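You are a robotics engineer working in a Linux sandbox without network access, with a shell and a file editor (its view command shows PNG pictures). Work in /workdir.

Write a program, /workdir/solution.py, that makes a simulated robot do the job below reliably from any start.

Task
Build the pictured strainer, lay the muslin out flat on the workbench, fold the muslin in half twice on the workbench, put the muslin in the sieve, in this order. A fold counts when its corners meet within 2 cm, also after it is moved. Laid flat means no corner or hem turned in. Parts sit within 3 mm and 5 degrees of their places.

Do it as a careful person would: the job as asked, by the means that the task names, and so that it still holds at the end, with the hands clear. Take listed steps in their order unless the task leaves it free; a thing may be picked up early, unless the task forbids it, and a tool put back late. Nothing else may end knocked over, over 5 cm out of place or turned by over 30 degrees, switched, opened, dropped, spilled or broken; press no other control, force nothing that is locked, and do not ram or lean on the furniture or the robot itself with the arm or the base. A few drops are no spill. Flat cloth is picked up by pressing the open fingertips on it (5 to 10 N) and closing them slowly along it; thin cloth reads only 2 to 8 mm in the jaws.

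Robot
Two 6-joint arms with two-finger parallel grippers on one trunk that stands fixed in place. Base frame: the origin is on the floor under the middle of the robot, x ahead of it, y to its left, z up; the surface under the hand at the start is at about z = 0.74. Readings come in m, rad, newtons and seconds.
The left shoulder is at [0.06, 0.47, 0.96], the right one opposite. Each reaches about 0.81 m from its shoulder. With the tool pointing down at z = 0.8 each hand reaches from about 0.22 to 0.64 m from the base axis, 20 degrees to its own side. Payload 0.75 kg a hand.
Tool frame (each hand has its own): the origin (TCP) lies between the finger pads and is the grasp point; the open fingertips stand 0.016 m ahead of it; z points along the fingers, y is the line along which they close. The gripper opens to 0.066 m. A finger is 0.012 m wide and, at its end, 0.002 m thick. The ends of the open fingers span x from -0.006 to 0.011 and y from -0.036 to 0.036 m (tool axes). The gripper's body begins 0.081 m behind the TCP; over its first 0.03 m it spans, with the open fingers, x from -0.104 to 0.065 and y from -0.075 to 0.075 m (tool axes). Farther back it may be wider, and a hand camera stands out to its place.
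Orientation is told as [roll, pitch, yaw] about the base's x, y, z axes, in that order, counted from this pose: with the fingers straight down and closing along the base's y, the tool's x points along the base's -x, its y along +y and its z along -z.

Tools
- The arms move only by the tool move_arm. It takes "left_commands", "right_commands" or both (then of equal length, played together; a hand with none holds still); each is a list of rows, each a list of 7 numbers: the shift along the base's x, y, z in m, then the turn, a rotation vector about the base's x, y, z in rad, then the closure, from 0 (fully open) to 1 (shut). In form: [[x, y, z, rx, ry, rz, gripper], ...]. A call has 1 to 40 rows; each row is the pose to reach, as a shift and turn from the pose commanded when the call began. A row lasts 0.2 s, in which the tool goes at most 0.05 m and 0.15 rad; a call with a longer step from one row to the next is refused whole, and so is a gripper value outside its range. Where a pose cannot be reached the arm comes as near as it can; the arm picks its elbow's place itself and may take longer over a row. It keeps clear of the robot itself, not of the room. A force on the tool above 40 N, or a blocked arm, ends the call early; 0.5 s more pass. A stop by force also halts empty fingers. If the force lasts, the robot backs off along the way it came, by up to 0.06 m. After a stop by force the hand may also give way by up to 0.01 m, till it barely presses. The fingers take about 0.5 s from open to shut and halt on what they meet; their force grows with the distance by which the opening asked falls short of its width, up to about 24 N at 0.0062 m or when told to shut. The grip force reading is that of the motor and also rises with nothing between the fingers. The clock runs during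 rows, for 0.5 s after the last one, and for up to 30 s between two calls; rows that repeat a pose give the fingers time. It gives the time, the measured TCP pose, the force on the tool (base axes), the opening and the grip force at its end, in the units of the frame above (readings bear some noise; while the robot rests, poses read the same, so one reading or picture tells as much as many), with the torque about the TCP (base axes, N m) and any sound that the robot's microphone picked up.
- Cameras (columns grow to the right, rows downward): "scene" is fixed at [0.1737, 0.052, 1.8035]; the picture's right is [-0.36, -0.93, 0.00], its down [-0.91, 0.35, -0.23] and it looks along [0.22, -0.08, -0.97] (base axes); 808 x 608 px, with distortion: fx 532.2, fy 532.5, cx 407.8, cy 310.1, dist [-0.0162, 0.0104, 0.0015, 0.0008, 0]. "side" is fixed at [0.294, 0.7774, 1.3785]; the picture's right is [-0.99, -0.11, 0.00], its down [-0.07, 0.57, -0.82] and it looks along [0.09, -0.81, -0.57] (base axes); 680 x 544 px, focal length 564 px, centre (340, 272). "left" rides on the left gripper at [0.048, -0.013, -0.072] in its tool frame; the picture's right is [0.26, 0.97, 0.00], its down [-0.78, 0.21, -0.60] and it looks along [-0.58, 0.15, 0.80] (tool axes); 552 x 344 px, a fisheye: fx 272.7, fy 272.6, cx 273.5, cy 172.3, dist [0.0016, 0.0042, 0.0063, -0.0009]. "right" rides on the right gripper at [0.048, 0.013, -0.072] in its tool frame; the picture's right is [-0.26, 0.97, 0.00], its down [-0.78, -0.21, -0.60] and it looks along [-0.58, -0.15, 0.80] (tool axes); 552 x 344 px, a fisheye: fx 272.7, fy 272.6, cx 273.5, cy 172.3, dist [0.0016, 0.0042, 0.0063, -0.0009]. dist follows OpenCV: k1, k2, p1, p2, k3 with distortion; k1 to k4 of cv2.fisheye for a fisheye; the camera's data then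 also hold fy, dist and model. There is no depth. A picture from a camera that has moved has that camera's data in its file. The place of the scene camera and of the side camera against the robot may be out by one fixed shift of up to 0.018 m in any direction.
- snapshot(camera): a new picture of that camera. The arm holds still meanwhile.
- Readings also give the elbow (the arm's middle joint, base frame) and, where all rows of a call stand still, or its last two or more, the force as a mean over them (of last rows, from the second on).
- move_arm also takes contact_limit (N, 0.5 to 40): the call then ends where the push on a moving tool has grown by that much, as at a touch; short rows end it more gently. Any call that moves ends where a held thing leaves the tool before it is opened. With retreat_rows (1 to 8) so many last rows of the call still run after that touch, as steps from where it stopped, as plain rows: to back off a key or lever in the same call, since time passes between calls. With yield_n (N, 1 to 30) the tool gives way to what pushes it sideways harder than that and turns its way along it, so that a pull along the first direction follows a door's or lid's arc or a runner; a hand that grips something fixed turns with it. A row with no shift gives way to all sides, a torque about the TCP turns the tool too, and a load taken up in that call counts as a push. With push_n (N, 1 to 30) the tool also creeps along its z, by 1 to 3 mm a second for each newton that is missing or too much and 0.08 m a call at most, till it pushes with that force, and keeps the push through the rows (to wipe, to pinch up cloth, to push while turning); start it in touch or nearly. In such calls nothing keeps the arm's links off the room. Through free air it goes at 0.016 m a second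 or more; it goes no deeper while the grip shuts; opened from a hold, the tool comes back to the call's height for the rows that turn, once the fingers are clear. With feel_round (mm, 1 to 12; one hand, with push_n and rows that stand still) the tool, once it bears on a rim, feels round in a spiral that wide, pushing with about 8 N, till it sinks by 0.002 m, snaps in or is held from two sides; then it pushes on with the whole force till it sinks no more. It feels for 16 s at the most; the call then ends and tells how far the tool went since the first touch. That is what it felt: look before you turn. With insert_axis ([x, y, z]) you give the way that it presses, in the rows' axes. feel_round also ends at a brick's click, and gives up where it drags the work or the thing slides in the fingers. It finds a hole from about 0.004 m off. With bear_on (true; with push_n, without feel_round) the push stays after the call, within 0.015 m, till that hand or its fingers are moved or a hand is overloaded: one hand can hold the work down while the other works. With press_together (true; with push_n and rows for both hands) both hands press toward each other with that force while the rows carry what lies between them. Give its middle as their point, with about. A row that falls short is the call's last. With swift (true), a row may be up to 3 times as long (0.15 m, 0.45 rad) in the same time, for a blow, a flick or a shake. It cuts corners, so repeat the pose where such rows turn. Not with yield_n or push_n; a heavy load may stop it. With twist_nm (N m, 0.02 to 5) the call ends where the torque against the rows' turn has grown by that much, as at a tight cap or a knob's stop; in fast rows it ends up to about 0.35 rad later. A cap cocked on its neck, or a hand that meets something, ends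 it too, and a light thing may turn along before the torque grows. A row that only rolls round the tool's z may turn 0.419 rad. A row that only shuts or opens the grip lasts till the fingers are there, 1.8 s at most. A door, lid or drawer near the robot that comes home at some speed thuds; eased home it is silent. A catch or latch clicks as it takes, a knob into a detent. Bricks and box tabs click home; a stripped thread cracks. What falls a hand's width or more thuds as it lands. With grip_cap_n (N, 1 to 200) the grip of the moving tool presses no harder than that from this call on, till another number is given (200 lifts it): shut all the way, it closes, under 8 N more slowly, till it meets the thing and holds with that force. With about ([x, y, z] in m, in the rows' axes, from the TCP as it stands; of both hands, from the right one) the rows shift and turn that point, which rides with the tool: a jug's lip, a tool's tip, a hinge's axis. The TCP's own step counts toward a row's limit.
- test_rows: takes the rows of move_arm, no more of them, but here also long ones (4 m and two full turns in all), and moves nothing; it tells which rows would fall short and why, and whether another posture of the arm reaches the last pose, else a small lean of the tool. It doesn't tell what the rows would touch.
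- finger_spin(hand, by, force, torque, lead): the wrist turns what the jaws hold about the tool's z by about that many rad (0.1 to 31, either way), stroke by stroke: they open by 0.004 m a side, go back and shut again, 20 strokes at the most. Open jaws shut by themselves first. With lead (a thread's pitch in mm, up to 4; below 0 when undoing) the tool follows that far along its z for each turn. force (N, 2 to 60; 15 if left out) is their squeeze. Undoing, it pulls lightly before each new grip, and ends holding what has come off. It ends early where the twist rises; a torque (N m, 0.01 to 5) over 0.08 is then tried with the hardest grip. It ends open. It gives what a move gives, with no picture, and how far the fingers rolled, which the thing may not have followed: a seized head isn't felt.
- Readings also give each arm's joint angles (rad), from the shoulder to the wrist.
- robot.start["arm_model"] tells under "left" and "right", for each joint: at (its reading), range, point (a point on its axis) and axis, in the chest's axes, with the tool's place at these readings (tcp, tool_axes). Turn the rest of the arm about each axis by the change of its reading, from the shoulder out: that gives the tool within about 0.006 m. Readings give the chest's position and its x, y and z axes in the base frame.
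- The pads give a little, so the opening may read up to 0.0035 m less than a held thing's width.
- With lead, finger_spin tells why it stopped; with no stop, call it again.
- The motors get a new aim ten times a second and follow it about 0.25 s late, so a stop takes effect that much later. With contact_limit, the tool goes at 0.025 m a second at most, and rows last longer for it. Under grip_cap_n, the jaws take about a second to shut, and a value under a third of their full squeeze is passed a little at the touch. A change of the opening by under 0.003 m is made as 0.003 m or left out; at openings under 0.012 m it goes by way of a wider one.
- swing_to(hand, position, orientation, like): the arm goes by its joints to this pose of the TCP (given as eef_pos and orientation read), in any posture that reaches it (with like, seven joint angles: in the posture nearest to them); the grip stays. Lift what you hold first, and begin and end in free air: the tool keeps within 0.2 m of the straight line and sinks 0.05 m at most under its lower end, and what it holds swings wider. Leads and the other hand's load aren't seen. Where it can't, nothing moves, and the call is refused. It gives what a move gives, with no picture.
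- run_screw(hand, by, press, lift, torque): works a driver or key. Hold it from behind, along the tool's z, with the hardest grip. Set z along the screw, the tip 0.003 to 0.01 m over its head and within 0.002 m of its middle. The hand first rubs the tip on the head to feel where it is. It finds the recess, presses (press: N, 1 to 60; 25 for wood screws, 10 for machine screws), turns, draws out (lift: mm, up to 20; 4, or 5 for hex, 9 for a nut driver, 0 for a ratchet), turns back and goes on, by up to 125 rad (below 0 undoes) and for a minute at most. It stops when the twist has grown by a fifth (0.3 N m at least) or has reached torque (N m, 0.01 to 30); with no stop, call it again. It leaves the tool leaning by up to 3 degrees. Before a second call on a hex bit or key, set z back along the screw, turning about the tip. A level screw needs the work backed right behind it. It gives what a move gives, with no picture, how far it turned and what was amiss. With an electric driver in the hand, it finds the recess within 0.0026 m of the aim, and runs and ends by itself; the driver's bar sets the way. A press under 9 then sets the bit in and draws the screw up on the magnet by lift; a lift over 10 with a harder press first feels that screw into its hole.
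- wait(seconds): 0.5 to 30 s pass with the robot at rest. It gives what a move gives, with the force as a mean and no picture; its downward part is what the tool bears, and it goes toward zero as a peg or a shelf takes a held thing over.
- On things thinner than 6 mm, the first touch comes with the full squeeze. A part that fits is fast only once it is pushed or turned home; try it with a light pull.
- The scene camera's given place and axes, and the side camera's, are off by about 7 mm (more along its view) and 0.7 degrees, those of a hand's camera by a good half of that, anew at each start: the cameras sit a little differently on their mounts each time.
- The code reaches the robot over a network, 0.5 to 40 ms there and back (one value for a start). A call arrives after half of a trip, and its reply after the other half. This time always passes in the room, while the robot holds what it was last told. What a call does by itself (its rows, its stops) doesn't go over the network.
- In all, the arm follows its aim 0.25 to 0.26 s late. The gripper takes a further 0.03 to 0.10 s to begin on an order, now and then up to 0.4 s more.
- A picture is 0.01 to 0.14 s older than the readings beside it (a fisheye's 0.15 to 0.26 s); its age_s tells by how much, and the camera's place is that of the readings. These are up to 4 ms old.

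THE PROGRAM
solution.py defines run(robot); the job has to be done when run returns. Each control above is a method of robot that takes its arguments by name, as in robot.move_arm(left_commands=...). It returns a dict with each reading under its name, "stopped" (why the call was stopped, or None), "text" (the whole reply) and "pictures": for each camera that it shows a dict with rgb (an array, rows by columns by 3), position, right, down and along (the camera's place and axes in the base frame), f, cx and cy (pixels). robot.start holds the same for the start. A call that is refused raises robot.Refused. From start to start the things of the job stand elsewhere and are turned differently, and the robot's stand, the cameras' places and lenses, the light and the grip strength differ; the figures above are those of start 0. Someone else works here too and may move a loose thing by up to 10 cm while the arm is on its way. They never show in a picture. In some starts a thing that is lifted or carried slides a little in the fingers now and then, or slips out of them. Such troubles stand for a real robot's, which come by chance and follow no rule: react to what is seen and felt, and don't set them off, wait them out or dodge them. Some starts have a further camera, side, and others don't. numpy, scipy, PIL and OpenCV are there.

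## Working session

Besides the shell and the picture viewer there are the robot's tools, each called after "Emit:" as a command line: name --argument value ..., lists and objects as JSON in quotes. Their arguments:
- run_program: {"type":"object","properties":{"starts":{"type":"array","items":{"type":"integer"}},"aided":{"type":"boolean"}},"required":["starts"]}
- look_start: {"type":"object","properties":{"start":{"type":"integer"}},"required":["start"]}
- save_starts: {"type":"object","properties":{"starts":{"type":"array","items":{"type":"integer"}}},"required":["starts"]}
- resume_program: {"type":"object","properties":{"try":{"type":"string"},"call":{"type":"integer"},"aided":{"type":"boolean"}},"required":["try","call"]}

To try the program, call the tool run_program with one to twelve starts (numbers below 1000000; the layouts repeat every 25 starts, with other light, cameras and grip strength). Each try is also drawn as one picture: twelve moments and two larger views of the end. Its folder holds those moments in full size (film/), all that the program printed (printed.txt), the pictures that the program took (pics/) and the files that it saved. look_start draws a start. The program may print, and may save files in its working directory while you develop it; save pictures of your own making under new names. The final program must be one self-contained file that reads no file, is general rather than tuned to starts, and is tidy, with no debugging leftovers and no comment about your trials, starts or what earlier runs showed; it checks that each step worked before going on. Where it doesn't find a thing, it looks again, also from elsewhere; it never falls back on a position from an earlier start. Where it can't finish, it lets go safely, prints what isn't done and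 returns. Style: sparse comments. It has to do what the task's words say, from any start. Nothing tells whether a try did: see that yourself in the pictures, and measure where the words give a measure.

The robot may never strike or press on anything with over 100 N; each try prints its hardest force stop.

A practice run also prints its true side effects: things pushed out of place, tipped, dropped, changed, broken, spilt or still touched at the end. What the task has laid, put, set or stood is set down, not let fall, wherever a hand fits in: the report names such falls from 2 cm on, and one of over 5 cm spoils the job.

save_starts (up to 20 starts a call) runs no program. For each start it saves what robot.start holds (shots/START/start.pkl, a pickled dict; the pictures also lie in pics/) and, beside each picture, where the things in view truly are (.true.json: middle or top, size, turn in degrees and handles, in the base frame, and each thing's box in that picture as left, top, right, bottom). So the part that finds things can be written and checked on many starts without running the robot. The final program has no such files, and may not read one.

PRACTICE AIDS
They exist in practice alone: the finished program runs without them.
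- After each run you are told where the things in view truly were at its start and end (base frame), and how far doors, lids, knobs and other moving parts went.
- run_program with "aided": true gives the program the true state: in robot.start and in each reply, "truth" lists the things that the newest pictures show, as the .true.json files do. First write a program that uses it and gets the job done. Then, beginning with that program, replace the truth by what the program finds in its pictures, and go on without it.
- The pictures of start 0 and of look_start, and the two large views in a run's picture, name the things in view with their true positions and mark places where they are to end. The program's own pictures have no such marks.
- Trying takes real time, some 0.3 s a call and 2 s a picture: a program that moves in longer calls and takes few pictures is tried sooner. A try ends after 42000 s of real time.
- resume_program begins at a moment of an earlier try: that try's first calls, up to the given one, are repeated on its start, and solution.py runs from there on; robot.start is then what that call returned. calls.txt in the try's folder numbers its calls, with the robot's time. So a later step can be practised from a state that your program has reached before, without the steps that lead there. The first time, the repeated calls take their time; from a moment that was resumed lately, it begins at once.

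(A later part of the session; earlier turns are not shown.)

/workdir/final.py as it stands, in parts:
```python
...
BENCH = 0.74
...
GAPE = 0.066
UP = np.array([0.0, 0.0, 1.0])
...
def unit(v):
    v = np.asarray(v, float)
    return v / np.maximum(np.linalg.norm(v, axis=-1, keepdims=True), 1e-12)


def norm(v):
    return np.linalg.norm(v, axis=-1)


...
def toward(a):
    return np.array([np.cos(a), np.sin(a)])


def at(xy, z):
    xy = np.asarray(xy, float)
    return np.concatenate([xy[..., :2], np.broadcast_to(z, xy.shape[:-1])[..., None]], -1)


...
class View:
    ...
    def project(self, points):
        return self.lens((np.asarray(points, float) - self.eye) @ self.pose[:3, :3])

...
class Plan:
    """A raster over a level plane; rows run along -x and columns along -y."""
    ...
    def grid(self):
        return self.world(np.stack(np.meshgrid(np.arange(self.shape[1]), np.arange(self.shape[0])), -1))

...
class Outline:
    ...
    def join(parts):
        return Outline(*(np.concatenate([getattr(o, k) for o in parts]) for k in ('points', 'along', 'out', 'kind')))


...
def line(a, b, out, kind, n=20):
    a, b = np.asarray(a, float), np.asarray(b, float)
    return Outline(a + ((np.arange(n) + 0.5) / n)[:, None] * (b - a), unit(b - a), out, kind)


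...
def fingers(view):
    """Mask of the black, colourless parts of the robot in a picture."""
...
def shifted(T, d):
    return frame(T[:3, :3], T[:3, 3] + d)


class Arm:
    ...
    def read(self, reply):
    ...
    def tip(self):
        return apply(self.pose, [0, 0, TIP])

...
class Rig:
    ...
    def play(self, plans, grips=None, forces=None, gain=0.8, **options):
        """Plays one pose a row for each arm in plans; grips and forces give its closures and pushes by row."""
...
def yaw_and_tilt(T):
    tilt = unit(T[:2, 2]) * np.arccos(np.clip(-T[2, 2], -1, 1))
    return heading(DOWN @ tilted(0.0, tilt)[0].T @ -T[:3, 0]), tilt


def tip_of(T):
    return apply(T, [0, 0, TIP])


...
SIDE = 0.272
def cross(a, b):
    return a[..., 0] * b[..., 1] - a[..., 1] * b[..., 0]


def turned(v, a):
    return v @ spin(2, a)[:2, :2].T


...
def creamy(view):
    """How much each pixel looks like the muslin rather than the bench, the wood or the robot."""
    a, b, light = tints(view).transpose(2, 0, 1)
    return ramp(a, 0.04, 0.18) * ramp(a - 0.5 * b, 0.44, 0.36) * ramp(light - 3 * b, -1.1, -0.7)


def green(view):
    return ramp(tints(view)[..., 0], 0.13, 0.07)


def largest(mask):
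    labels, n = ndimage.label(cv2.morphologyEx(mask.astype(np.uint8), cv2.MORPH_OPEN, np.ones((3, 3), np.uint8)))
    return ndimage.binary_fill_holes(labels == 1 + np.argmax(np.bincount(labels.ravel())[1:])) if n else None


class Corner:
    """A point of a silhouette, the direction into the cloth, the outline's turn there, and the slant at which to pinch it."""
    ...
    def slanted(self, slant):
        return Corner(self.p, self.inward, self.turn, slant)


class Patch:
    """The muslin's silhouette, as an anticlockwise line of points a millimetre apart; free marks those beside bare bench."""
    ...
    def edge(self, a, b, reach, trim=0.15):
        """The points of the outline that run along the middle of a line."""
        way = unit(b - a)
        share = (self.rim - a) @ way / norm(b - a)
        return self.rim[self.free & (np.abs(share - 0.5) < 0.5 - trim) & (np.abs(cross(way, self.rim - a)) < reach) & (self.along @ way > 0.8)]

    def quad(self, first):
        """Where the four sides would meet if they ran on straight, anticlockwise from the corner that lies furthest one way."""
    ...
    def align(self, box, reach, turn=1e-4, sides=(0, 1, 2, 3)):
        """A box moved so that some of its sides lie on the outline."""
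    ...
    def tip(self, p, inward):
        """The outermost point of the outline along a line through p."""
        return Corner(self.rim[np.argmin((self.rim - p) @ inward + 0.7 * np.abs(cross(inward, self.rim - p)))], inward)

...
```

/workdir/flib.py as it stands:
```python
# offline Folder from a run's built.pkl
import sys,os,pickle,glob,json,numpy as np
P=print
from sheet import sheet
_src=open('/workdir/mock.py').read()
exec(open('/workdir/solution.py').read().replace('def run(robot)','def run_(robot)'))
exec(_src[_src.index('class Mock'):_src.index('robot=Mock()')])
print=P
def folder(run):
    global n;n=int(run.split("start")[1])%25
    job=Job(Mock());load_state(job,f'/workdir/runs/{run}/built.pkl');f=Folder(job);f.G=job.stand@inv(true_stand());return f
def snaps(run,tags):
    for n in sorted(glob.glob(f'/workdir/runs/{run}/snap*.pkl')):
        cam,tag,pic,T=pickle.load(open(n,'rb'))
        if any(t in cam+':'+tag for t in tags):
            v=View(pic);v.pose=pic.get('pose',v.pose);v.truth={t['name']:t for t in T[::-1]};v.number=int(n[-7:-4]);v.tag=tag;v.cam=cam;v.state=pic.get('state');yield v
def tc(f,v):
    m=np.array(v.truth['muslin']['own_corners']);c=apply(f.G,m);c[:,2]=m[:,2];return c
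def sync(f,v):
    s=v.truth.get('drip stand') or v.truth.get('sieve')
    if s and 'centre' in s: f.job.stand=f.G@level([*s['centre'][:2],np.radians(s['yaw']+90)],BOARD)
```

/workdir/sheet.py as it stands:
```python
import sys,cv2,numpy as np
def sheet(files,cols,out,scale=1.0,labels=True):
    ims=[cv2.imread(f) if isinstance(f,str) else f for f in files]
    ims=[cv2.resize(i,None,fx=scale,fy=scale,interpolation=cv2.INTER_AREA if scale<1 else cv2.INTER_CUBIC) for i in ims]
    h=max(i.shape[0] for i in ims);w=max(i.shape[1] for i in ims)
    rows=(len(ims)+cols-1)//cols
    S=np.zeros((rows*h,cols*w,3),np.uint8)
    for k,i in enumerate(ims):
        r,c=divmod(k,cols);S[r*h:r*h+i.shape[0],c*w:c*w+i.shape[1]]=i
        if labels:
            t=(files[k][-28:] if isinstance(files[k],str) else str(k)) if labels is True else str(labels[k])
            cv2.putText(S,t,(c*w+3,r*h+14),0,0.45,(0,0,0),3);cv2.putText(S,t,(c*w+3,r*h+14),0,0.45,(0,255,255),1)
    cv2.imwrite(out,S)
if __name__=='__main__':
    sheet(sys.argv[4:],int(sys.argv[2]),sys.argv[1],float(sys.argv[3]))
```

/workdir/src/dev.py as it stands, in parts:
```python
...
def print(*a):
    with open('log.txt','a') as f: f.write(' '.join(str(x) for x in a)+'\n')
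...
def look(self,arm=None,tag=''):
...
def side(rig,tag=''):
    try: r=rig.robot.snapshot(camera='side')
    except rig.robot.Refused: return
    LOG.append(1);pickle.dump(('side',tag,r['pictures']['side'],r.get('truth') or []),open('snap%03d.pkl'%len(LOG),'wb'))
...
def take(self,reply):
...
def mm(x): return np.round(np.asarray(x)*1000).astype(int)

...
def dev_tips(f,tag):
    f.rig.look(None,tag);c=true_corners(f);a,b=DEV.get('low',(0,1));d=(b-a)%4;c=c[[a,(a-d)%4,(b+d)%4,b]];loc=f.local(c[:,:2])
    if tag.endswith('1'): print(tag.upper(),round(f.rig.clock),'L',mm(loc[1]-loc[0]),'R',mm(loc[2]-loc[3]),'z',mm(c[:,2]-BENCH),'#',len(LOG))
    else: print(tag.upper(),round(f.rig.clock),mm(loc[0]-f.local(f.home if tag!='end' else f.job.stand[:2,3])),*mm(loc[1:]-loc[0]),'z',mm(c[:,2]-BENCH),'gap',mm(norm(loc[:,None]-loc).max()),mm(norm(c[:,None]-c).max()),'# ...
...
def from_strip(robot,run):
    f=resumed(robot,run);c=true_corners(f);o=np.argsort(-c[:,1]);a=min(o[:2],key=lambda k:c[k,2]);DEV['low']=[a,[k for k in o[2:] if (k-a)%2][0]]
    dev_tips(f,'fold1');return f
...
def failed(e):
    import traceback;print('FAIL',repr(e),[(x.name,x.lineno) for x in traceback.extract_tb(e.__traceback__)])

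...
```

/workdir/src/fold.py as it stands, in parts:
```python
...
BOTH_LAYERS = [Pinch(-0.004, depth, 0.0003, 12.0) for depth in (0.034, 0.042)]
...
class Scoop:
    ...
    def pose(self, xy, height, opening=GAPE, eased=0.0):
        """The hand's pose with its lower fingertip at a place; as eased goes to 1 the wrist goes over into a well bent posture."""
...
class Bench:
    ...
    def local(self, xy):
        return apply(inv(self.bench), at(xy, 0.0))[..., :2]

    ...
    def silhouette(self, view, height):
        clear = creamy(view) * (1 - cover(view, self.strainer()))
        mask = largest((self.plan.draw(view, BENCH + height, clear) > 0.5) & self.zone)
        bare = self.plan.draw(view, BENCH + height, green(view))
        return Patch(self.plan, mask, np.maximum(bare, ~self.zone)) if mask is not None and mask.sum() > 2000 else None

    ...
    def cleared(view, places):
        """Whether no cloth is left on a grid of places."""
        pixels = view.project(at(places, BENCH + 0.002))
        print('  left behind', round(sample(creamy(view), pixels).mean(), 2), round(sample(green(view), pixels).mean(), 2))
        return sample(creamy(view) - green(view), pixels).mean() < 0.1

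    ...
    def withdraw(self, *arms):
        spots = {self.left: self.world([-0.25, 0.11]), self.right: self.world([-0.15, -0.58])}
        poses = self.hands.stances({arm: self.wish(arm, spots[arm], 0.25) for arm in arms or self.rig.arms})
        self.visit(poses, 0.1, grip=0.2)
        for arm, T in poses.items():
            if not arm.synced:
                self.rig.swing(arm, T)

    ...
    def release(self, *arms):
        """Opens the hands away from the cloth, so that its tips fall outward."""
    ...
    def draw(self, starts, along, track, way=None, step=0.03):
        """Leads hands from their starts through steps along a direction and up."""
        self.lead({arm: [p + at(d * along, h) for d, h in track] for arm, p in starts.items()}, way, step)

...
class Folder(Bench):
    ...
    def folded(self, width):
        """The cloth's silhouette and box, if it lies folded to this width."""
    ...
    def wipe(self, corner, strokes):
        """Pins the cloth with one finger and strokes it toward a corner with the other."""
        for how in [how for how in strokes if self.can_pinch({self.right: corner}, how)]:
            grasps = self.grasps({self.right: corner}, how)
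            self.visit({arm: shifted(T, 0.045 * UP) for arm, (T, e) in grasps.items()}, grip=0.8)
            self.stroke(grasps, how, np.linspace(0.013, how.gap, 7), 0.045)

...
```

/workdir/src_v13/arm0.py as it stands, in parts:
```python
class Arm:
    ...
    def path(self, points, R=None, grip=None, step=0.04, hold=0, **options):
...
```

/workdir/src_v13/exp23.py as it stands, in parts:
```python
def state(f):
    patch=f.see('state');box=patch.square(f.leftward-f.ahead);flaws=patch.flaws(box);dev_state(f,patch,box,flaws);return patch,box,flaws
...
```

View /workdir/v/a.png

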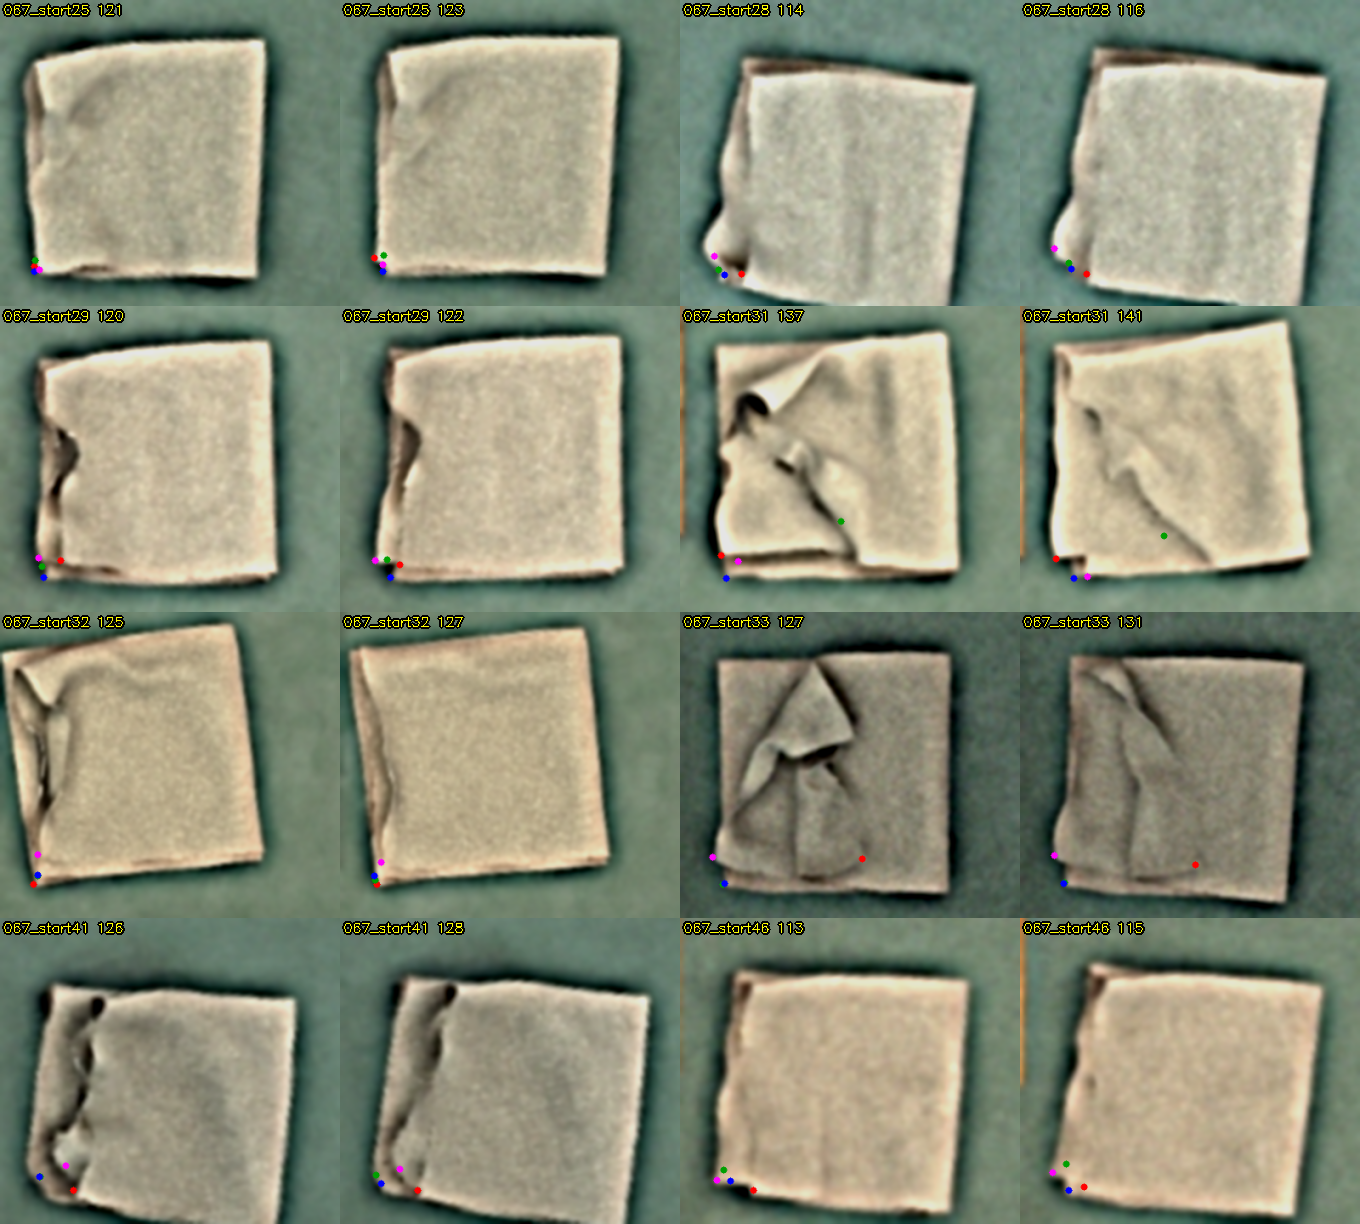

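```bash
cd /workdir && cat > t5.py <<'EOF'
from flib import *
import sys
os.chdir('/tmp')
runs=[os.path.basename(r) for n in sys.argv[1:] for r in sorted(glob.glob(f'/workdir/runs/{n}_start*')) if os.path.exists(r+'/built.pkl')]
ims=[];lab=[]
for run in runs:
    f=folder(run)
    V=list(snaps(run,['held2','raw2','right:land','half','folded','right:pinched']))
    ks=[i for i,v in enumerate(V) if v.tag=='raw2']
    if not ks: continue
    fo2=V[ks[0]+1];V=V[:ks[0]+1];V=V[max(i for i,v in enumerate(V) if v.tag=='folded'):];B=f.bench[:3,:3]
    c0=tc(f,V[0]);o=np.argsort(-c0[:,1])[:2];k=o[np.argmin(c0[o,2])]
    sync(f,V[0]);b=f.silhouette(V[0],.005).quad(f.leftward-f.ahead);b2=f.silhouette(fo2,.005).quad(f.leftward-f.ahead)
    out=['len',mm(norm(b[[1,2]]-b[[0,3]])),mm(norm(b2[[1,2]]-b2[[0,3]])),'l0']+[mm((tc(f,v)[k]-c0[k])@B)[1] for v in V[-6:]]+['hand']+[mm((tip_of(v.state['right']['pose'])-c0[k])@B)[1:] for v in V[-7:-1]]
    P(run[:4]+run[9:],' '.join(' '.join(str(x).split()) for x in out))
    if run[2]=='7' and run[9:] in('28','31','33','41'):
        for v in V[-7],V[-5],V[-3]: ims.append(v.rgb[::-1,::-1,::-1][90:,60:-60].copy());lab.append(f'{run[9:]} {v.number}')
sheet(ims,3,'/workdir/v/a.png',1.1,lab)
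EOF
python3 t5.py 066 067
```

```text
066_25 len [274 277] [138 139] l0 -3 -3 -2 -3 -3 -3 hand [-107 33] [-83 35] [-51 33] [-40 31] [-42 20] [-42 20]
066_28 len [259 273] [148 142] l0 -6 -6 -6 -6 -6 -6 hand [-103 22] [-86 25] [-58 24] [-47 21] [-48 10] [-48 10]
066_30 len [273 281] [142 144] l0 -5 -5 -5 -5 -5 -5 hand [-100 33] [-75 36] [-47 33] [-34 32] [-31 21] [-31 21]
066_31 len [274 275] [146 135] l0 -7 -7 -7 -7 -7 -7 hand [-102 38] [-84 40] [-51 38] [-38 37] [-36 25] [-36 25]
066_35 len [279 280] [140 137] l0 -8 -8 -8 -8 -8 -8 hand [-109 31] [-86 35] [-53 34] [-40 31] [-41 21] [-41 21]
066_38 len [278 277] [140 136] l0 -5 -5 -5 -5 -5 -5 hand [-104 30] [-81 36] [-47 35] [-37 31] [-38 20] [-38 20]
066_43 len [273 280] [141 135] l0 -4 -3 -3 -3 -3 -3 hand [-106 32] [-78 34] [-47 33] [-36 30] [-36 18] [-36 18]
066_46 len [276 280] [159 133] l0 -4 -3 -2 -2 -2 -2 hand [-110 35] [-80 34] [-51 33] [-38 30] [-39 21] [-39 21]
067_25 len [272 282] [136 144] l0 -3 -3 -3 -3 -3 -3 hand [-239 15] [-108 34] [-86 35] [-56 34] [-44 31] [-43 20]
067_26 len [285 280] [145 154] l0 -2 -2 -2 -2 -2 -2 hand [-241 14] [-110 30] [-87 35] [-56 34] [-43 32] [-44 21]
067_28 len [279 281] [151 136] l0 -8 -8 -8 -8 -8 -8 hand [-246 13] [-115 30] [-95 36] [-64 33] [-53 32] [-52 21]
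067_29 len [280 278] [149 132] l0 -6 -6 -6 -6 -6 -6 hand [-242 12] [-107 31] [-90 36] [-60 34] [-45 32] [-46 20]
067_31 len [276 281] [155 139] l0 -7 -7 -7 -6 -7 -6 hand [-241 10] [-105 28] [-83 33] [-52 32] [-38 30] [-37 20]
067_32 len [275 281] [137 142] l0 -4 -4 -4 -4 -4 -4 hand [-232 13] [-95 32] [-79 35] [-50 33] [-37 31] [-39 19]
067_33 len [274 281] [139 135] l0 -8 -8 -8 -8 -8 -8 hand [-245 14] [-110 33] [-91 35] [-60 35] [-50 32] [-49 20]
067_41 len [285 279] [153 150] l0 -5 -5 -4 -4 -3 -3 hand [-241 8] [-108 25] [-86 29] [-56 27] [-46 26] [-44 14]
067_46 len [274 282] [147 139] l0 -6 -6 -6 -6 -6 -6 hand [-242 12] [-109 34] [-87 34] [-58 32] [-45 31] [-45 19]
```

View /workdir/v/a.png

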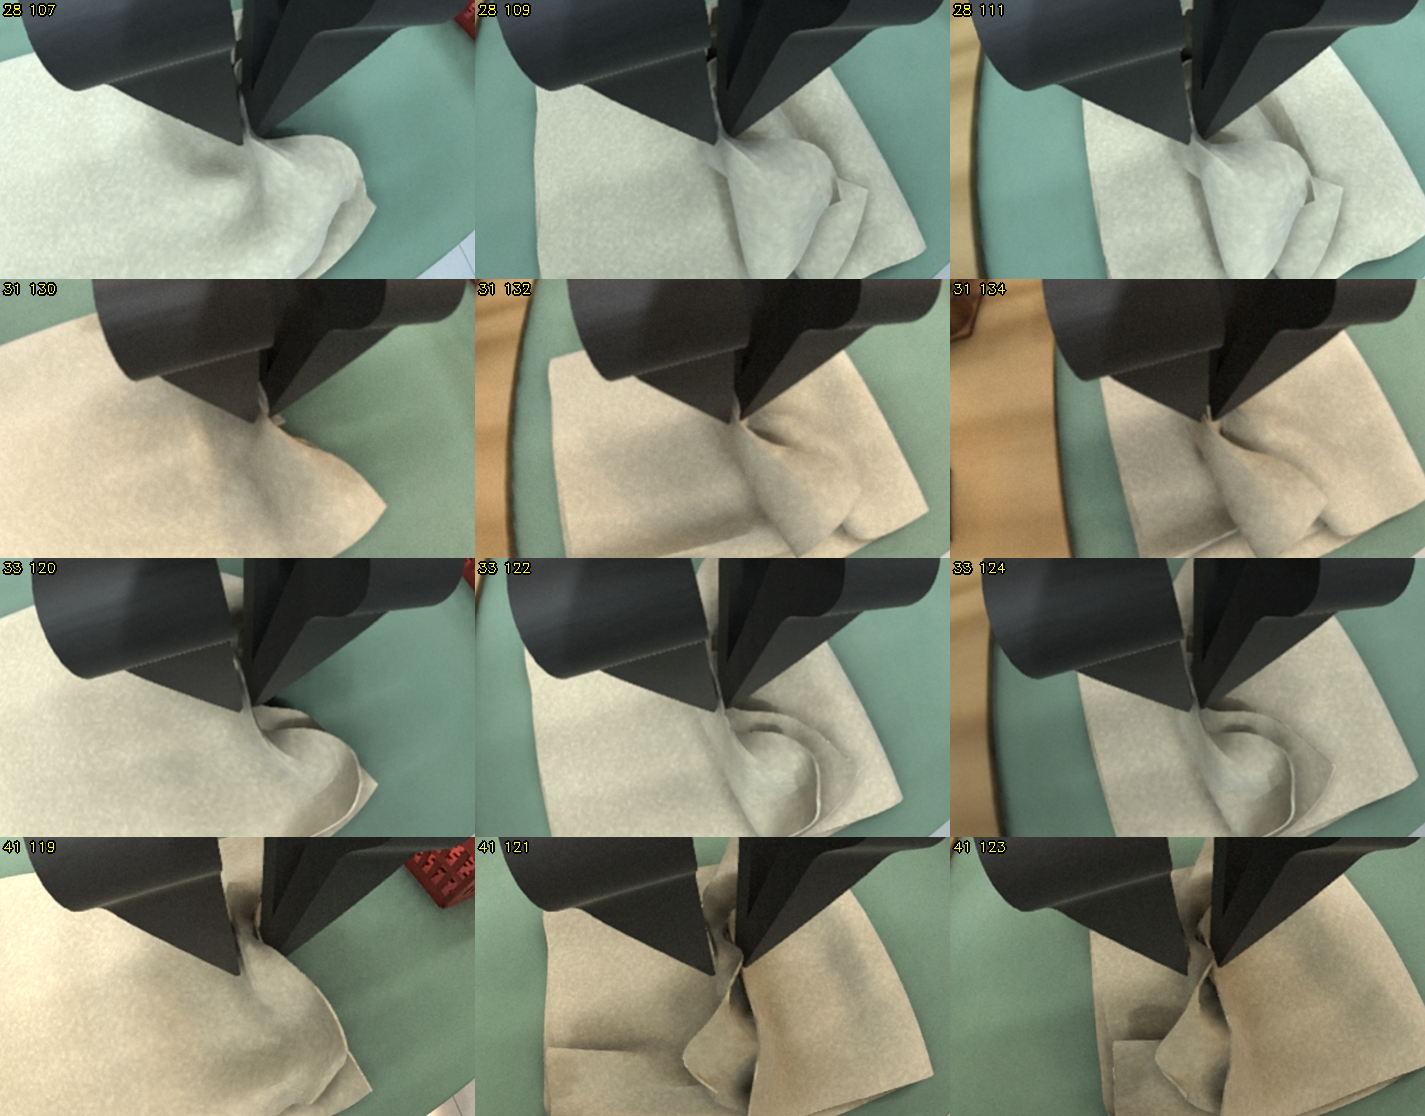

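```bash
cd /workdir && cat > t5.py <<'EOF'
from flib import *
import sys,re
os.chdir('/tmp')
runs=[os.path.basename(r) for n in sys.argv[1:] for r in sorted(glob.glob(f'/workdir/runs/{n}_start*')) if os.path.exists(r+'/built.pkl')]
ims=[];lab=[]
for run in runs:
    f=folder(run)
    V=list(snaps(run,['held2','raw2','right:land','half','folded','right:pinched','fold2']))
    ks=[i for i,v in enumerate(V) if v.tag=='raw2']
    if not ks: continue
    fo2=V[ks[0]+1];V=V[:ks[0]+1];V=V[max(i for i,v in enumerate(V) if v.tag=='folded'):];B=f.bench[:3,:3]
    c0=tc(f,V[0]);oo=np.argsort(-c0[:,1]);o=oo[:2];k=o[np.argmin(c0[o,2])];l3,l2=oo[2:][np.argsort(c0[oo[2:],2])]
    sync(f,V[0]);b=f.silhouette(V[0],.005).quad(f.leftward-f.ahead);along=unit(b[1]-b[0]);away=unit(b[3]-b[0])
    sh=(tc(f,V[-2])[k]-c0[k])[:2];mid=np.array([b[:2].mean(0),b[2:].mean(0)])+sh;left=b[[3,0]]+sh
    def off(pa,line):
        pts=pa.edge(line[0],line[1],.025,0.0);way=unit(line[1]-line[0])
        return (np.median(cross(way,pts-line[0])) if len(pts)>8 else np.nan),len(pts)
    s=f.silhouette(V[-2],.006);v=V[-3];plan=Plan(mid.mean(0)-.2,mid.mean(0)+.2,.001)
    cloth,bare=(plan.draw(v,BENCH+.005,l*(1-fingers(v))) for l in (creamy(v),green(v)));h=Patch(plan,largest((cloth>.5)&(f.local(plan.grid())[...,0]>f.BRINK+.004)),bare)
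    e=f.silhouette(fo2,.006);c=tc(f,fo2);sh2=(c[k]-c0[k])[:2]-sh
    r=lambda x:f'{x[0]*1000:.0f}({x[1]})'
    P(run[:4]+run[9:],'scene',r(off(s,mid)),r(off(s,left)),'hand',r(off(h,mid)),r(off(h,left)),'sum %.0f'%(1000*(off(h,mid)[0]+off(h,left)[0])),'after',r(off(e,mid+sh2)),'tips',*[mm(-(c[j,:2]-b[0]-sh-sh2)@along+(b[1]-c0[j,:2])@along) for j in (l2,l3)])
EOF
python3 t5.py 063 066 067
```

```text
063_25 scene 7(13) -1(62) hand 1(93) -1(60) sum -1 after 4(129) tips 21 6
063_26 scene nan(0) -10(112) hand 2(98) -4(80) sum -1 after 3(127) tips 17 5
063_34 scene 13(77) 1(40) hand 9(93) 5(56) sum 13 after 13(130) tips 29 14
063_37 scene 4(62) -1(69) hand -2(96) nan(0) sum nan after -1(133) tips 19 3
066_25 scene 2(24) -0(64) hand -2(97) 0(65) sum -1 after -3(135) tips 6 -2
066_28 scene -1(138) nan(0) hand -14(100) nan(0) sum nan after 0(138) tips 45 -2
066_30 scene 8(42) 1(71) hand 3(97) 1(57) sum 4 after 6(140) tips 12 7
066_31 scene 8(95) -1(94) hand 3(97) -1(68) sum 2 after 5(120) tips 28 16
066_35 scene 2(131) nan(0) hand 4(107) 1(69) sum 5 after -1(132) tips 9 2
066_38 scene 9(123) nan(0) hand -3(102) 2(60) sum -2 after 7(138) tips 19 6
066_43 scene 6(81) 2(84) hand -3(102) 2(58) sum -1 after 2(135) tips 15 1
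066_46 scene -1(30) 3(108) hand -11(95) 7(52) sum -4 after -7(128) tips 15 -7
067_25 scene 7(24) 1(79) hand 1(97) 0(74) sum 2 after 5(134) tips 12 5
067_26 scene nan(0) 1(68) hand -6(115) 0(57) sum -6 after -5(125) tips 3 21
067_28 scene 1(77) nan(0) hand -2(107) -0(75) sum -2 after 0(135) tips 27 -3
067_29 scene nan(0) 0(108) hand -6(107) 2(82) sum -4 after -1(130) tips 12 0
067_31 scene 1(80) -0(113) hand -1(100) -1(80) sum -2 after 2(130) tips 10 -47
067_32 scene -1(16) 1(68) hand -1(91) 1(59) sum 0 after -3(136) tips 6 -3
067_33 scene nan(1) -0(58) hand -1(94) -2(69) sum -2 after 2(136) tips 10 -76
067_41 scene -10(54) 3(119) hand -17(115) 5(80) sum -12 after -20(131) tips -3 -24
067_46 scene -2(42) 1(110) hand -5(102) 2(62) sum -3 after -6(130) tips 11 -16
```

```bash
cd /workdir && for s in 33:118 31:128 28:105; do grep snapshot runs/067_start${s%:*}/calls.txt | sed -n "${s#*:}p"; done; cat src/exp27.py | head -30; ls runs | tail -2
```

```text
271 371.5 s snapshot
334 491.0 s snapshot
252 346.4 s snapshot

DESIGNS=dict(D1=[Pinch(-0.005,0.035,0.001,9.0)],D2=[Pinch(-0.005,0.05,0.001,9.0)],D3=[Pinch(0.004,0.034,0.0,7.0),Pinch(0.003,0.034,0.0006,9.0)],
             D4=[Pinch(-0.006,0.04,0.0008,10.0,1.0)],D5=[Pinch(-0.005,0.028,0.001,18.0)],D6=[Pinch(-0.005,0.024,0.001,18.0,1.0)])
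def attempt(f,name,corner):
    arm=f.right;hows=DESIGNS[name];how=hows[0]
    grasps=f.grasps({arm:corner},how)
    f.visit({arm: shifted(T, 0.03 * UP - 0.02 * at(T[:2, 2], 0.0) - 0.7 * how.inner * e) for arm, (T, e) in grasps.items()}, grip=0.2)
    near=f.close_up(arm,corner.p+0.02*corner.inward);corner=near.confirm(corner)
    T,e=grasps[arm]=f.aim(grasps[arm][0],corner,how.inner);ws=[]
    for how in hows:
        f.stroke(grasps,how,np.linspace(how.gap,0,9),0.008);ws.append(round(arm.width*1000,1))
        f.rig.look(arm,'pinched '+name)
    p,start=arm.tip[:2],arm.pose
    f.rig.go(arm,shifted(start,at(0.005*e[:2],0.028)),step=0.012)
    f.rig.look(arm,'lifted '+name)
    print(name,ws,'lean',round(norm(yaw_and_tilt(start)[1]),2),mm(true_corners(f)[:,2]-BENCH))
    f.rig.go(arm,shifted(start,-0.004*UP),step=0.012)
    f.stroke(grasps,Pinch(how.inner-how.gap,how.inner,0,6.0,how.share),np.linspace(0,how.gap,9),0.04)
def run(robot):
    f=resumed(robot,'048');rig=f.rig;first=f.leftward-f.ahead
    try:
        for name,(k,t) in zip(ORDER,((1,.5),(0,.6),(0,.25),(3,.5),(1,.25),(0,.8))):
            patch=f.see('strip',0.004);box=patch.quad(first);a,b=box[k],box[k-3]
            try: attempt(f,name,patch.tip(a+t*(b-a),turned(unit(b-a),np.pi/2)))
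            except Failure as e: print(name,e)
            f.withdraw(f.right)
    except Exception as e:
        import traceback;print('FAIL',repr(e),[(x.name,x.lineno) for x in traceback.extract_tb(e.__traceback__)])
ORDER='D3 D1 D4 D2 D6 D5'.split()
DESIGNS.update(E1=[Pinch(-0.005,0.024,0.001,9.0)],E2=[Pinch(-0.005,0.024,0.0005,10.0,1.0)],E3=[Pinch(-0.005,0.03,0.001,12.0)],E4=[Pinch(-0.005,0.024,0.0007,12.0,0.5)],E5=[Pinch(-0.005,0.018,0.001,10.0)])
067_start41
067_start46
```

```bash
cd /workdir && cat > src/exp31.py <<'EOF'

def let_go(f,arm,along,kind):
    if kind=='old': return f.release(arm)
    y=at(unit(arm.pose[:2,1])*-np.sign(arm.pose[:2,1]@along),0.0);T=shifted(arm.pose,(BENCH-arm.tip[2])*UP)
    way=at(-along,0.0)
    tr=np.array(kind)/1000
    for part in (tr[:4],tr[4:]):
        f.rig.play({arm:[shifted(T,d*way+h*UP+g/2*y) for d,h,g in part]},{arm:1-part[:,2]/GAPE},gain=0,dogged=True);f.rig.look(arm,'opened')
def fold2(self,aside=.064,h=.034,kind='old',slant=0.0,tilt=0.0,how=BOTH_LAYERS,short=.005,wipes=(),first=None):
    arm=self.right
    patch, box = self.folded(SIDE)
    along, normal = unit(box[1] - box[0]), turned(unit(box[2] - box[1]), np.pi / 2)
    self.take({arm: patch.tip(box[1] + aside * unit(box[2] - box[1]), normal).slanted(slant)}, how, box)
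    p = self.grips[arm].p
    self.draw({arm: at(p, 0.0)}, -along, first or [(0.05, h+.014), (0.1, h+.008), (0.135, h)], along, 0.015)
    view = self.rig.look(None, 'half')
    self.cleared(view, box[1] + np.mgrid[0.01:0.04:0.002, 0.005:0.08:0.002].T @ unit(box[[0, 2]] - box[1]))
    spot = ((box[1] - p) @ along + short) * along + cross(along, p - box[1]) * unit(box[3] - box[0])
    seen, stub = self.silhouette(view, 0.003), box[[0, 0, 3, 3]] + [[0], [0.1], [0.1], [0]] * along
    stub = seen.align(stub, 0.025, 0.04, (2, 3, 0)) if seen else stub
    g=self.grips[arm];g.rock+=tilt*np.sign(toward(g.yaw+g.skew+np.pi/2)@along)
    self.draw({arm: at(stub[0] + spot, 0.0)}, along, [(.02,h),(0,h),(0,.02)], along, 0.015)
    print('tilt',yaw_and_tilt(arm.pose)[1].round(2))
    self.rig.look(arm,'held');side(self.rig,'held');dev_tips(self, 'held2')
    let_go(self,arm,along,kind);self.withdraw(arm);dev_tips(self,'raw2')
    if wipes:
        self.wipe(Corner(stub[0] + 0.008 * unit(stub[3]-stub[0]), turned(along, 0.45)), wipes);self.withdraw(arm);dev_tips(self,'fold2')
ARC=[(0,9,0),(0,9,14),(1,9,30),(2,9,46),(6,14,46),(13,26,46),(23,40,46),(36,50,46),(42,62,46)]
PLOUGH=[(0,10,0),(0,10,14),(1,10,26),(2,10,40),(12,12,40),(24,14,40),(36,16,40),(48,22,40),(52,60,40)]
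def run(robot):
    lines=open('/workdir/queue.txt').read().splitlines();open('/workdir/queue.txt','w').write('\n'.join(lines[1:]))
    print('VAR',lines[0]);f=from_strip(robot,'067')
    try: eval(f'fold2(f,{lines[0]})')
    except Exception as e: failed(e)
EOF
./mk.sh src/dev.py src/exp31.py; cat smoke.py | head -50; sed -n '/class Mock/,/robot=Mock/p' mock.py
```

```text
# runs the cloth pipeline on recorded pictures (by tag) with mock kinematics, to catch exceptions
from flib import *
import random,traceback,collections
os.makedirs('/tmp/mock_start0',exist_ok=True);os.chdir('/tmp/mock_start0')
run=sys.argv[1];f=folder(run);pool=collections.defaultdict(list)
for r in sys.argv[1:]:
    for v in snaps(r,[':']): pool[v.cam,v.tag].append(v);pool[v.cam,None].append(v)
alias={'folded':'strip'};cnt=collections.Counter()
def look(self,arm=None,tag=''):
    cam=arm.name if arm else 'scene';tag=tag or sys._getframe(1).f_code.co_name;fr=sys._getframe(2)
    if tag=='folded' and fr.f_locals['width']<.2: tag='fold2'
    L=pool[cam,tag] or pool[cam,None];v=L[cnt[cam,tag]%len(L)];cnt[cam,tag]+=1;LOG.append(1)
    if isinstance(v.truth,dict): v.truth=list(v.truth.values())
    note_truth(v.truth);return v
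Rig.look=look;side=lambda *a:0;Rig.allows=lambda *a:True
_jut=Folder.jut
def jut(s,b,g):
    try: return _jut(s,b,g)
    except Slip: P("jutslip");return b
Folder.jut=jut
OUT=[];print=lambda *a:OUT.append(' '.join(map(str,a)))
Job_=Job;job=f.job;job.calibrate=job.park;Job=lambda r:job;Builder.legs=Builder.sieve=lambda s:None
run_(job.rig.robot)
P(' '.join(o.split()[0] if not o.startswith(('FAIL','SLIP')) else '\n'+o[:300]+'\n' for o in OUT))
class Mock:
    class Refused(Exception): pass
    def __init__(s):
        s.start=pickle.load(open(f'/workdir/shots/{n%25}/start.pkl','rb'));s.r={k:v for k,v in s.start.items() if k!='pictures'};s.arms={a:Arm(a,s.start) for a in('left','right')};s.T={a:x.told for a,x in s.arms.items()};s.k=0;s.r['clock']=0
    def put(s,a,T,g=None):
        s.T[a]=T;A=s.arms[a];q=A.ik(shifted(T,T[:3,:3]@PAD),A.q);q=q-A.sag(q)-A.bias;A.q=q;M=A.fk(q);M=shifted(M,-M[:3,:3]@PAD)
        s.r[a+'_eef_pos']=M[:3,3];s.r[a+'_orientation']=Rotation.from_matrix(M[:3,:3]@DOWN).as_euler('xyz');s.r[a+'_joint angles']=np.insert(q*[-A.side,1,1,-A.side,1,-A.side],2,0)
        if g is not None: s.r[a+'_width']=max((1-g)*GAPE,.0017)
    def move_arm(s,**k):
        for a in s.arms:
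            rows=k.get(a+'_commands')
            if rows:
                R=np.array(rows);assert len(R)<=40 and norm(np.diff(np.vstack([np.zeros(3),R[:,:3]]),axis=0)).max()<(.1501 if k.get('swift') else .0501) and R[:,6].max()<=1 and R[:,6].min()>=0
                s.put(a,frame(rot(R[-1,3:6])@s.T[a][:3,:3],s.T[a][:3,3]+R[-1,:3]),R[-1,6]);m=len(R)
        s.r['clock']+=.2*m+.5;return dict(s.r,stopped=None,text='')
    def swing_to(s,hand,position,orientation,like):
        s.put(hand,frame(Rotation.from_euler('xyz',orientation).as_matrix()@DOWN,position));return dict(s.r,stopped=None,text='')
    def wait(s,seconds): return dict(s.r,stopped=None,text='')
    def snapshot(s,camera):
        if camera=='side': raise s.Refused()
        if camera!='scene': return dict(pictures={camera:s.start['pictures'][camera]})
        x=snaps[min(s.k,len(snaps)-1)];s.k+=1
        return dict(pictures={camera:x[2]},truth=x[3])
robot=Mock();job=Job(robot);load_state(job,f'/workdir/states/{n}.pkl');job.park()
```

```bash
cd /workdir && sed -i 's/^run_(job.rig.robot)/from_strip=lambda *a:f\nrun_(job.rig.robot)/' smoke.py && echo "kind=ARC,tilt=.4,wipes=WIPES" > queue.txt && python3 smoke.py 067_start33 | tail -5; printf "kind=ARC\nkind=PLOUGH\naside=.045\naside=.08\nh=.02\n" > queue.txt
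```

```text
VAR kind=ARC,tilt=.4,wipes=WIPESTraceback (most recent call last):
  File "/workdir/smoke.py", line 24, in <module>
    run_(job.rig.robot)
    ~~~~^^^^^^^^^^^^^^^
  File "<string>", line 2708, in run_
  File "<string>", line 2659, in from_strip
  File "<string>", line 2625, in resumed
  File "<string>", line 2554, in load_state
FileNotFoundError: [Errno 2] No such file or directory: '/workdir/runs/067_start0/built.pkl'
```

```bash
cd /workdir && sed -i 's/^from_strip=lambda/import flib;flib.from_strip=lambda/' smoke.py && echo "kind=ARC,tilt=.4,wipes=WIPES" > queue.txt && python3 smoke.py 067_start33 | tail -5 | cut -c1-150; printf "kind=ARC\nkind=PLOUGH\naside=.045\naside=.08\nh=.02\n" > queue.txt
```

```text
tilt [-0.06 -0.32]
HELD2 12 [  -8 -155] [-6 27] [-26  76] [-26  77] z [24 41  8  1] gap 81 84 # 6
RAW2 21 [ -15 -160] [-3 87] [-18  79] [-19  81] z [13  8  9  1] gap 87 87 # 9
FOLD2 45 [ -15 -150] [ 1 84] [-15  77] [-14  77] z [11  1  6  1] gap 84 84 # 10
```

Emit:
resume_program --try "067_start33" --call 270 --aided true

```text
start 33: the program ran to its end; ended at 393 s after 24 calls; force stops 0; side effects: none; picture: runs/068_start33/film.png
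truly, at the start (base frame, m): bamboo leg middle [0.353, 0.195, 0.81], turned 87.0 degrees; bamboo leg middle [0.35, 0.135, 0.81], turned 87.0 degrees; bamboo leg middle [0.347, 0.075, 0.81], turned 87.0 degrees; bamboo leg middle [0.344, 0.015, 0.81], turned 87.0 degrees; sieve middle [0.571, 0.295, 0.772], turned -1.0 degrees; muslin middle [0.395, -0.225, 0.758], its own corners [[0.486, -0.234, 0.744], [0.445, -0.159, 0.741], [0.325, -0.15, 0.741], [0.392, -0.32, 0.741]], 24% lying open; workbench top [0.6, -0.234, 0.74], turned 87.0 degrees; sieve top [0.571, 0.295, 0.772], turned 179.0 degrees; parts board middle [0.477, 0.158, 0.75], turned -93.0 degrees; drip stand middle [0.505, 0.036, 0.771], turned -93.0 degrees
truly, at the end (base frame, m): bamboo leg middle [0.651, 0.17, 0.816], turned 140.0 degrees; bamboo leg middle [0.476, 0.185, 0.816], turned 90.0 degrees; bamboo leg middle [0.461, 0.009, 0.816], turned 73.0 degrees; bamboo leg middle [0.637, -0.006, 0.816], turned 62.0 degrees; sieve middle [0.557, 0.09, 0.883], turned -5.0 degrees; muslin middle [0.35, -0.181, 0.746], its own corners [[0.308, -0.201, 0.763], [0.291, -0.117, 0.741], [0.289, -0.117, 0.744], [0.301, -0.103, 0.741]], 25% lying open; workbench top [0.6, -0.234, 0.74], turned 87.0 degrees; sieve top [0.557, 0.09, 0.883], turned 85.0 degrees; basket middle [0.361, -0.592, 0.765], turned -93.0 degrees; parts board middle [0.477, 0.158, 0.75], turned -93.0 degrees; steel platter middle [0.536, -0.601, 0.752], turned -93.0 degrees; drip stand middle [0.556, 0.09, 0.771], turned -95.0 degrees; small balance middle [0.461, -0.813, 0.772], turned -93.0 degrees; yellow key middle [0.381, -0.858, 0.773], slid to -0.0 (shut 0.0, open 0.002)
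truly, parts that move: yellow key slides from 0 (shut) to 2 (open) mm: -0 at the start, -0 to -0 on the way, -0 at the end
```

```bash
cd /workdir; cat runs/068*/log.txt | tr -s ' '
```

```text
VAR kind=ARC
strainer 0.83 [50 56] -2
FOLD1 374 L [ 0 -2] R [10 3] z [ 1 8 12 1] # 2
 folded [2 3 9 2] [0 0 0 0] [5 4 5 4]
 pinch B0 r2.2 t47 s0 # 5
 left behind 0.03 0.45
tilt [-0.1 0.01]
HELD2 387 [ 9 -12] [ 0 -1] [ 12 -41] [ 25 -39] z [ 1 10 40 52] gap 46 69 # 9
RAW2 393 [ 9 -12] [-2 0] [ 9 15] [ 22 -83] z [ 1 4 1 23] gap 98 101 # 12
```

```bash
cd /workdir && cat > vv.py <<'EOF'
from flib import *
ims=[];lab=[]
for n in sys.argv[3:]:
  for r in sorted(glob.glob(f'/workdir/runs/{n}_start*')):
    for v in snaps(os.path.basename(r),sys.argv[2].split(',')):
        if v.cam in('left','right'): im=v.rgb[::-1,::-1,::-1][90:,60:-60].copy()
        else:
            u=v.project(np.array(v.truth['muslin']['centre']));k=1.3 if v.cam=='side' else 1;x,y=int(u[0]-85*k),int(u[1]-50*k);im=cv2.resize(v.rgb[y:y+int(100*k),x:x+int(170*k),::-1],(432,254),interpolation=cv2.INTER_CUBIC)
        g=cv2.GaussianBlur(im.astype(float),(0,0),.8 if v.cam[0]!='s' else 1.6);im=np.uint8(np.clip(g+1.2*(g-cv2.GaussianBlur(g,(0,0),10)),0,255))
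        ims.append(im);lab.append(f'{n} {r[-2:]} {v.number} {v.tag}')
c=int(sys.argv[1]);sheet(ims,c,'/workdir/v/a.png',min(1.1,3.7/c),lab)
EOF
python3 vv.py 3 pinched,held,opened,raw2 068
```

```text
(no output)
```

View /workdir/v/a.png

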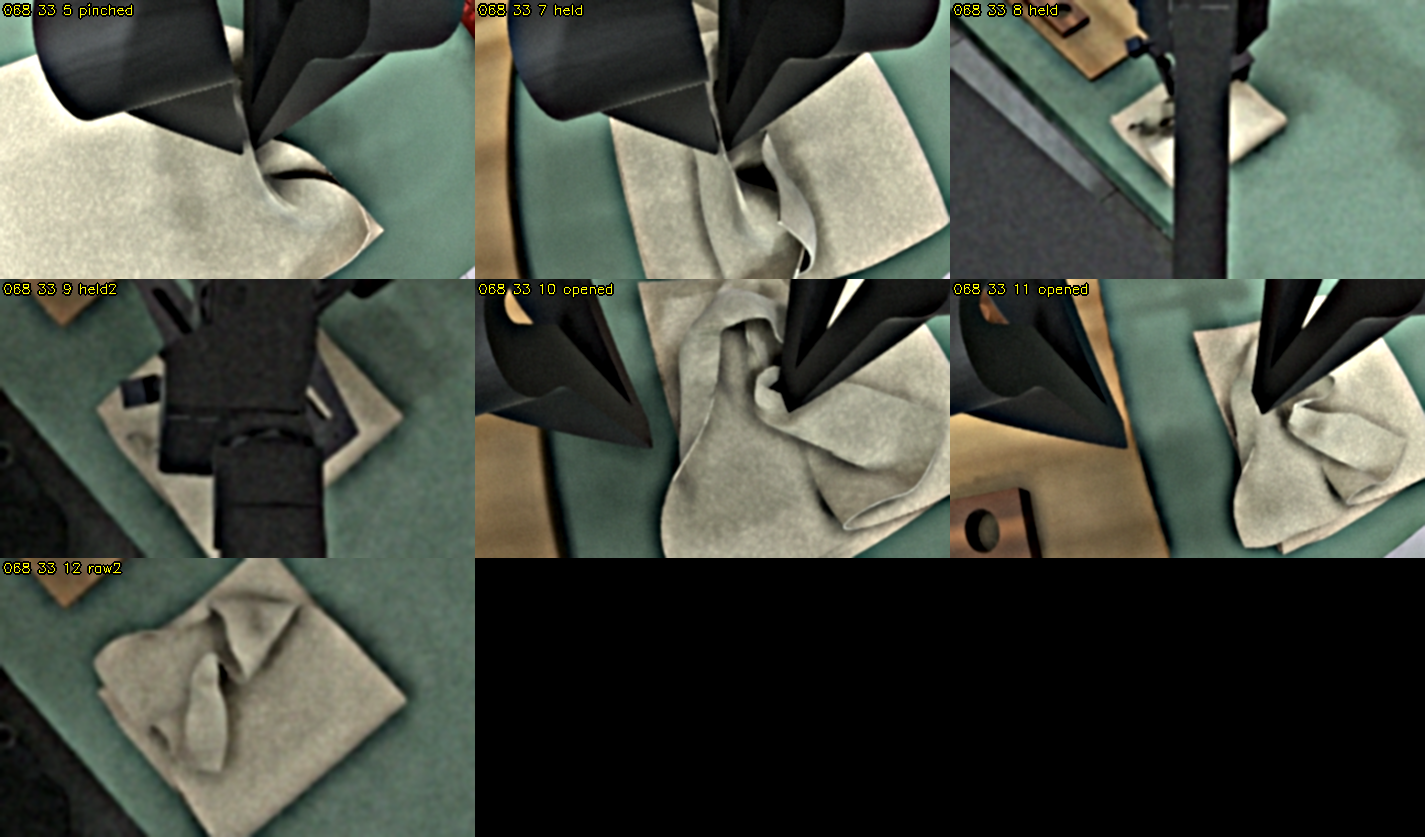

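```bash
cd /workdir && printf "aside=.042\naside=.085\nh=.02\n" > queue.txt
```

```text
(no output)
```

Emit:
resume_program --try "067_start33" --call 270 --aided true

```text
start 33: the program ran to its end; ended at 391 s after 21 calls; force stops 0; side effects: none; picture: runs/069_start33/film.png
truly, at the start (base frame, m): bamboo leg middle [0.353, 0.195, 0.81], turned 87.0 degrees; bamboo leg middle [0.35, 0.135, 0.81], turned 87.0 degrees; bamboo leg middle [0.347, 0.075, 0.81], turned 87.0 degrees; bamboo leg middle [0.344, 0.015, 0.81], turned 87.0 degrees; sieve middle [0.571, 0.295, 0.772], turned -1.0 degrees; muslin middle [0.395, -0.225, 0.758], its own corners [[0.486, -0.234, 0.744], [0.445, -0.159, 0.741], [0.325, -0.15, 0.741], [0.392, -0.32, 0.741]], 24% lying open; workbench top [0.6, -0.234, 0.74], turned 87.0 degrees; sieve top [0.571, 0.295, 0.772], turned 179.0 degrees; parts board middle [0.477, 0.158, 0.75], turned -93.0 degrees; drip stand middle [0.505, 0.036, 0.771], turned -93.0 degrees
truly, at the end (base frame, m): bamboo leg middle [0.476, 0.185, 0.816], turned 90.0 degrees; bamboo leg middle [0.461, 0.009, 0.816], turned 73.0 degrees; bamboo leg middle [0.637, -0.006, 0.816], turned 62.0 degrees; sieve middle [0.557, 0.09, 0.883], turned -5.0 degrees; muslin middle [0.344, -0.187, 0.746], its own corners [[0.289, -0.126, 0.748], [0.29, -0.117, 0.741], [0.289, -0.117, 0.747], [0.312, -0.119, 0.744]], 26% lying open; workbench top [0.6, -0.234, 0.74], turned 87.0 degrees; sieve top [0.557, 0.09, 0.883], turned 85.0 degrees; basket middle [0.361, -0.592, 0.765], turned -93.0 degrees; parts board middle [0.477, 0.158, 0.75], turned -93.0 degrees; steel platter middle [0.536, -0.601, 0.752], turned -93.0 degrees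; drip stand middle [0.556, 0.09, 0.771], turned -95.0 degrees; small balance middle [0.461, -0.813, 0.772], turned -93.0 degrees; yellow key middle [0.381, -0.858, 0.773], slid to -0.0 (shut 0.0, open 0.002)
truly, parts that move: yellow key slides from 0 (shut) to 2 (open) mm: -0 at the start, -0 to -0 on the way, -0 at the end
```

Emit:
resume_program --try "067_start33" --call 270 --aided true

```text
start 33: the program ran to its end; ended at 391 s after 21 calls; force stops 0; side effects: none; picture: runs/070_start33/film.png
truly, at the start (base frame, m): bamboo leg middle [0.353, 0.195, 0.81], turned 87.0 degrees; bamboo leg middle [0.35, 0.135, 0.81], turned 87.0 degrees; bamboo leg middle [0.347, 0.075, 0.81], turned 87.0 degrees; bamboo leg middle [0.344, 0.015, 0.81], turned 87.0 degrees; sieve middle [0.571, 0.295, 0.772], turned -1.0 degrees; muslin middle [0.395, -0.225, 0.758], its own corners [[0.486, -0.234, 0.744], [0.445, -0.159, 0.741], [0.325, -0.15, 0.741], [0.392, -0.32, 0.741]], 24% lying open; workbench top [0.6, -0.234, 0.74], turned 87.0 degrees; sieve top [0.571, 0.295, 0.772], turned 179.0 degrees; parts board middle [0.477, 0.158, 0.75], turned -93.0 degrees; drip stand middle [0.505, 0.036, 0.771], turned -93.0 degrees
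truly, at the end (base frame, m): bamboo leg middle [0.476, 0.185, 0.816], turned 90.0 degrees; bamboo leg middle [0.461, 0.009, 0.816], turned 73.0 degrees; bamboo leg middle [0.637, -0.006, 0.816], turned 62.0 degrees; sieve middle [0.557, 0.09, 0.883], turned -5.0 degrees; muslin middle [0.35, -0.177, 0.745], its own corners [[0.29, -0.105, 0.742], [0.292, -0.115, 0.741], [0.289, -0.115, 0.741], [0.298, -0.1, 0.741]], 26% lying open; workbench top [0.6, -0.234, 0.74], turned 87.0 degrees; sieve top [0.557, 0.09, 0.883], turned 85.0 degrees; basket middle [0.361, -0.592, 0.765], turned -93.0 degrees; parts board middle [0.477, 0.158, 0.75], turned -93.0 degrees; steel platter middle [0.536, -0.601, 0.752], turned -93.0 degrees; drip stand middle [0.556, 0.09, 0.771], turned -95.0 degrees; small balance middle [0.461, -0.813, 0.772], turned -93.0 degrees; yellow key middle [0.381, -0.858, 0.773], slid to -0.0 (shut 0.0, open 0.002)
truly, parts that move: yellow key slides from 0 (shut) to 2 (open) mm: -0 at the start, -0 to -0 on the way, -0 at the end
```

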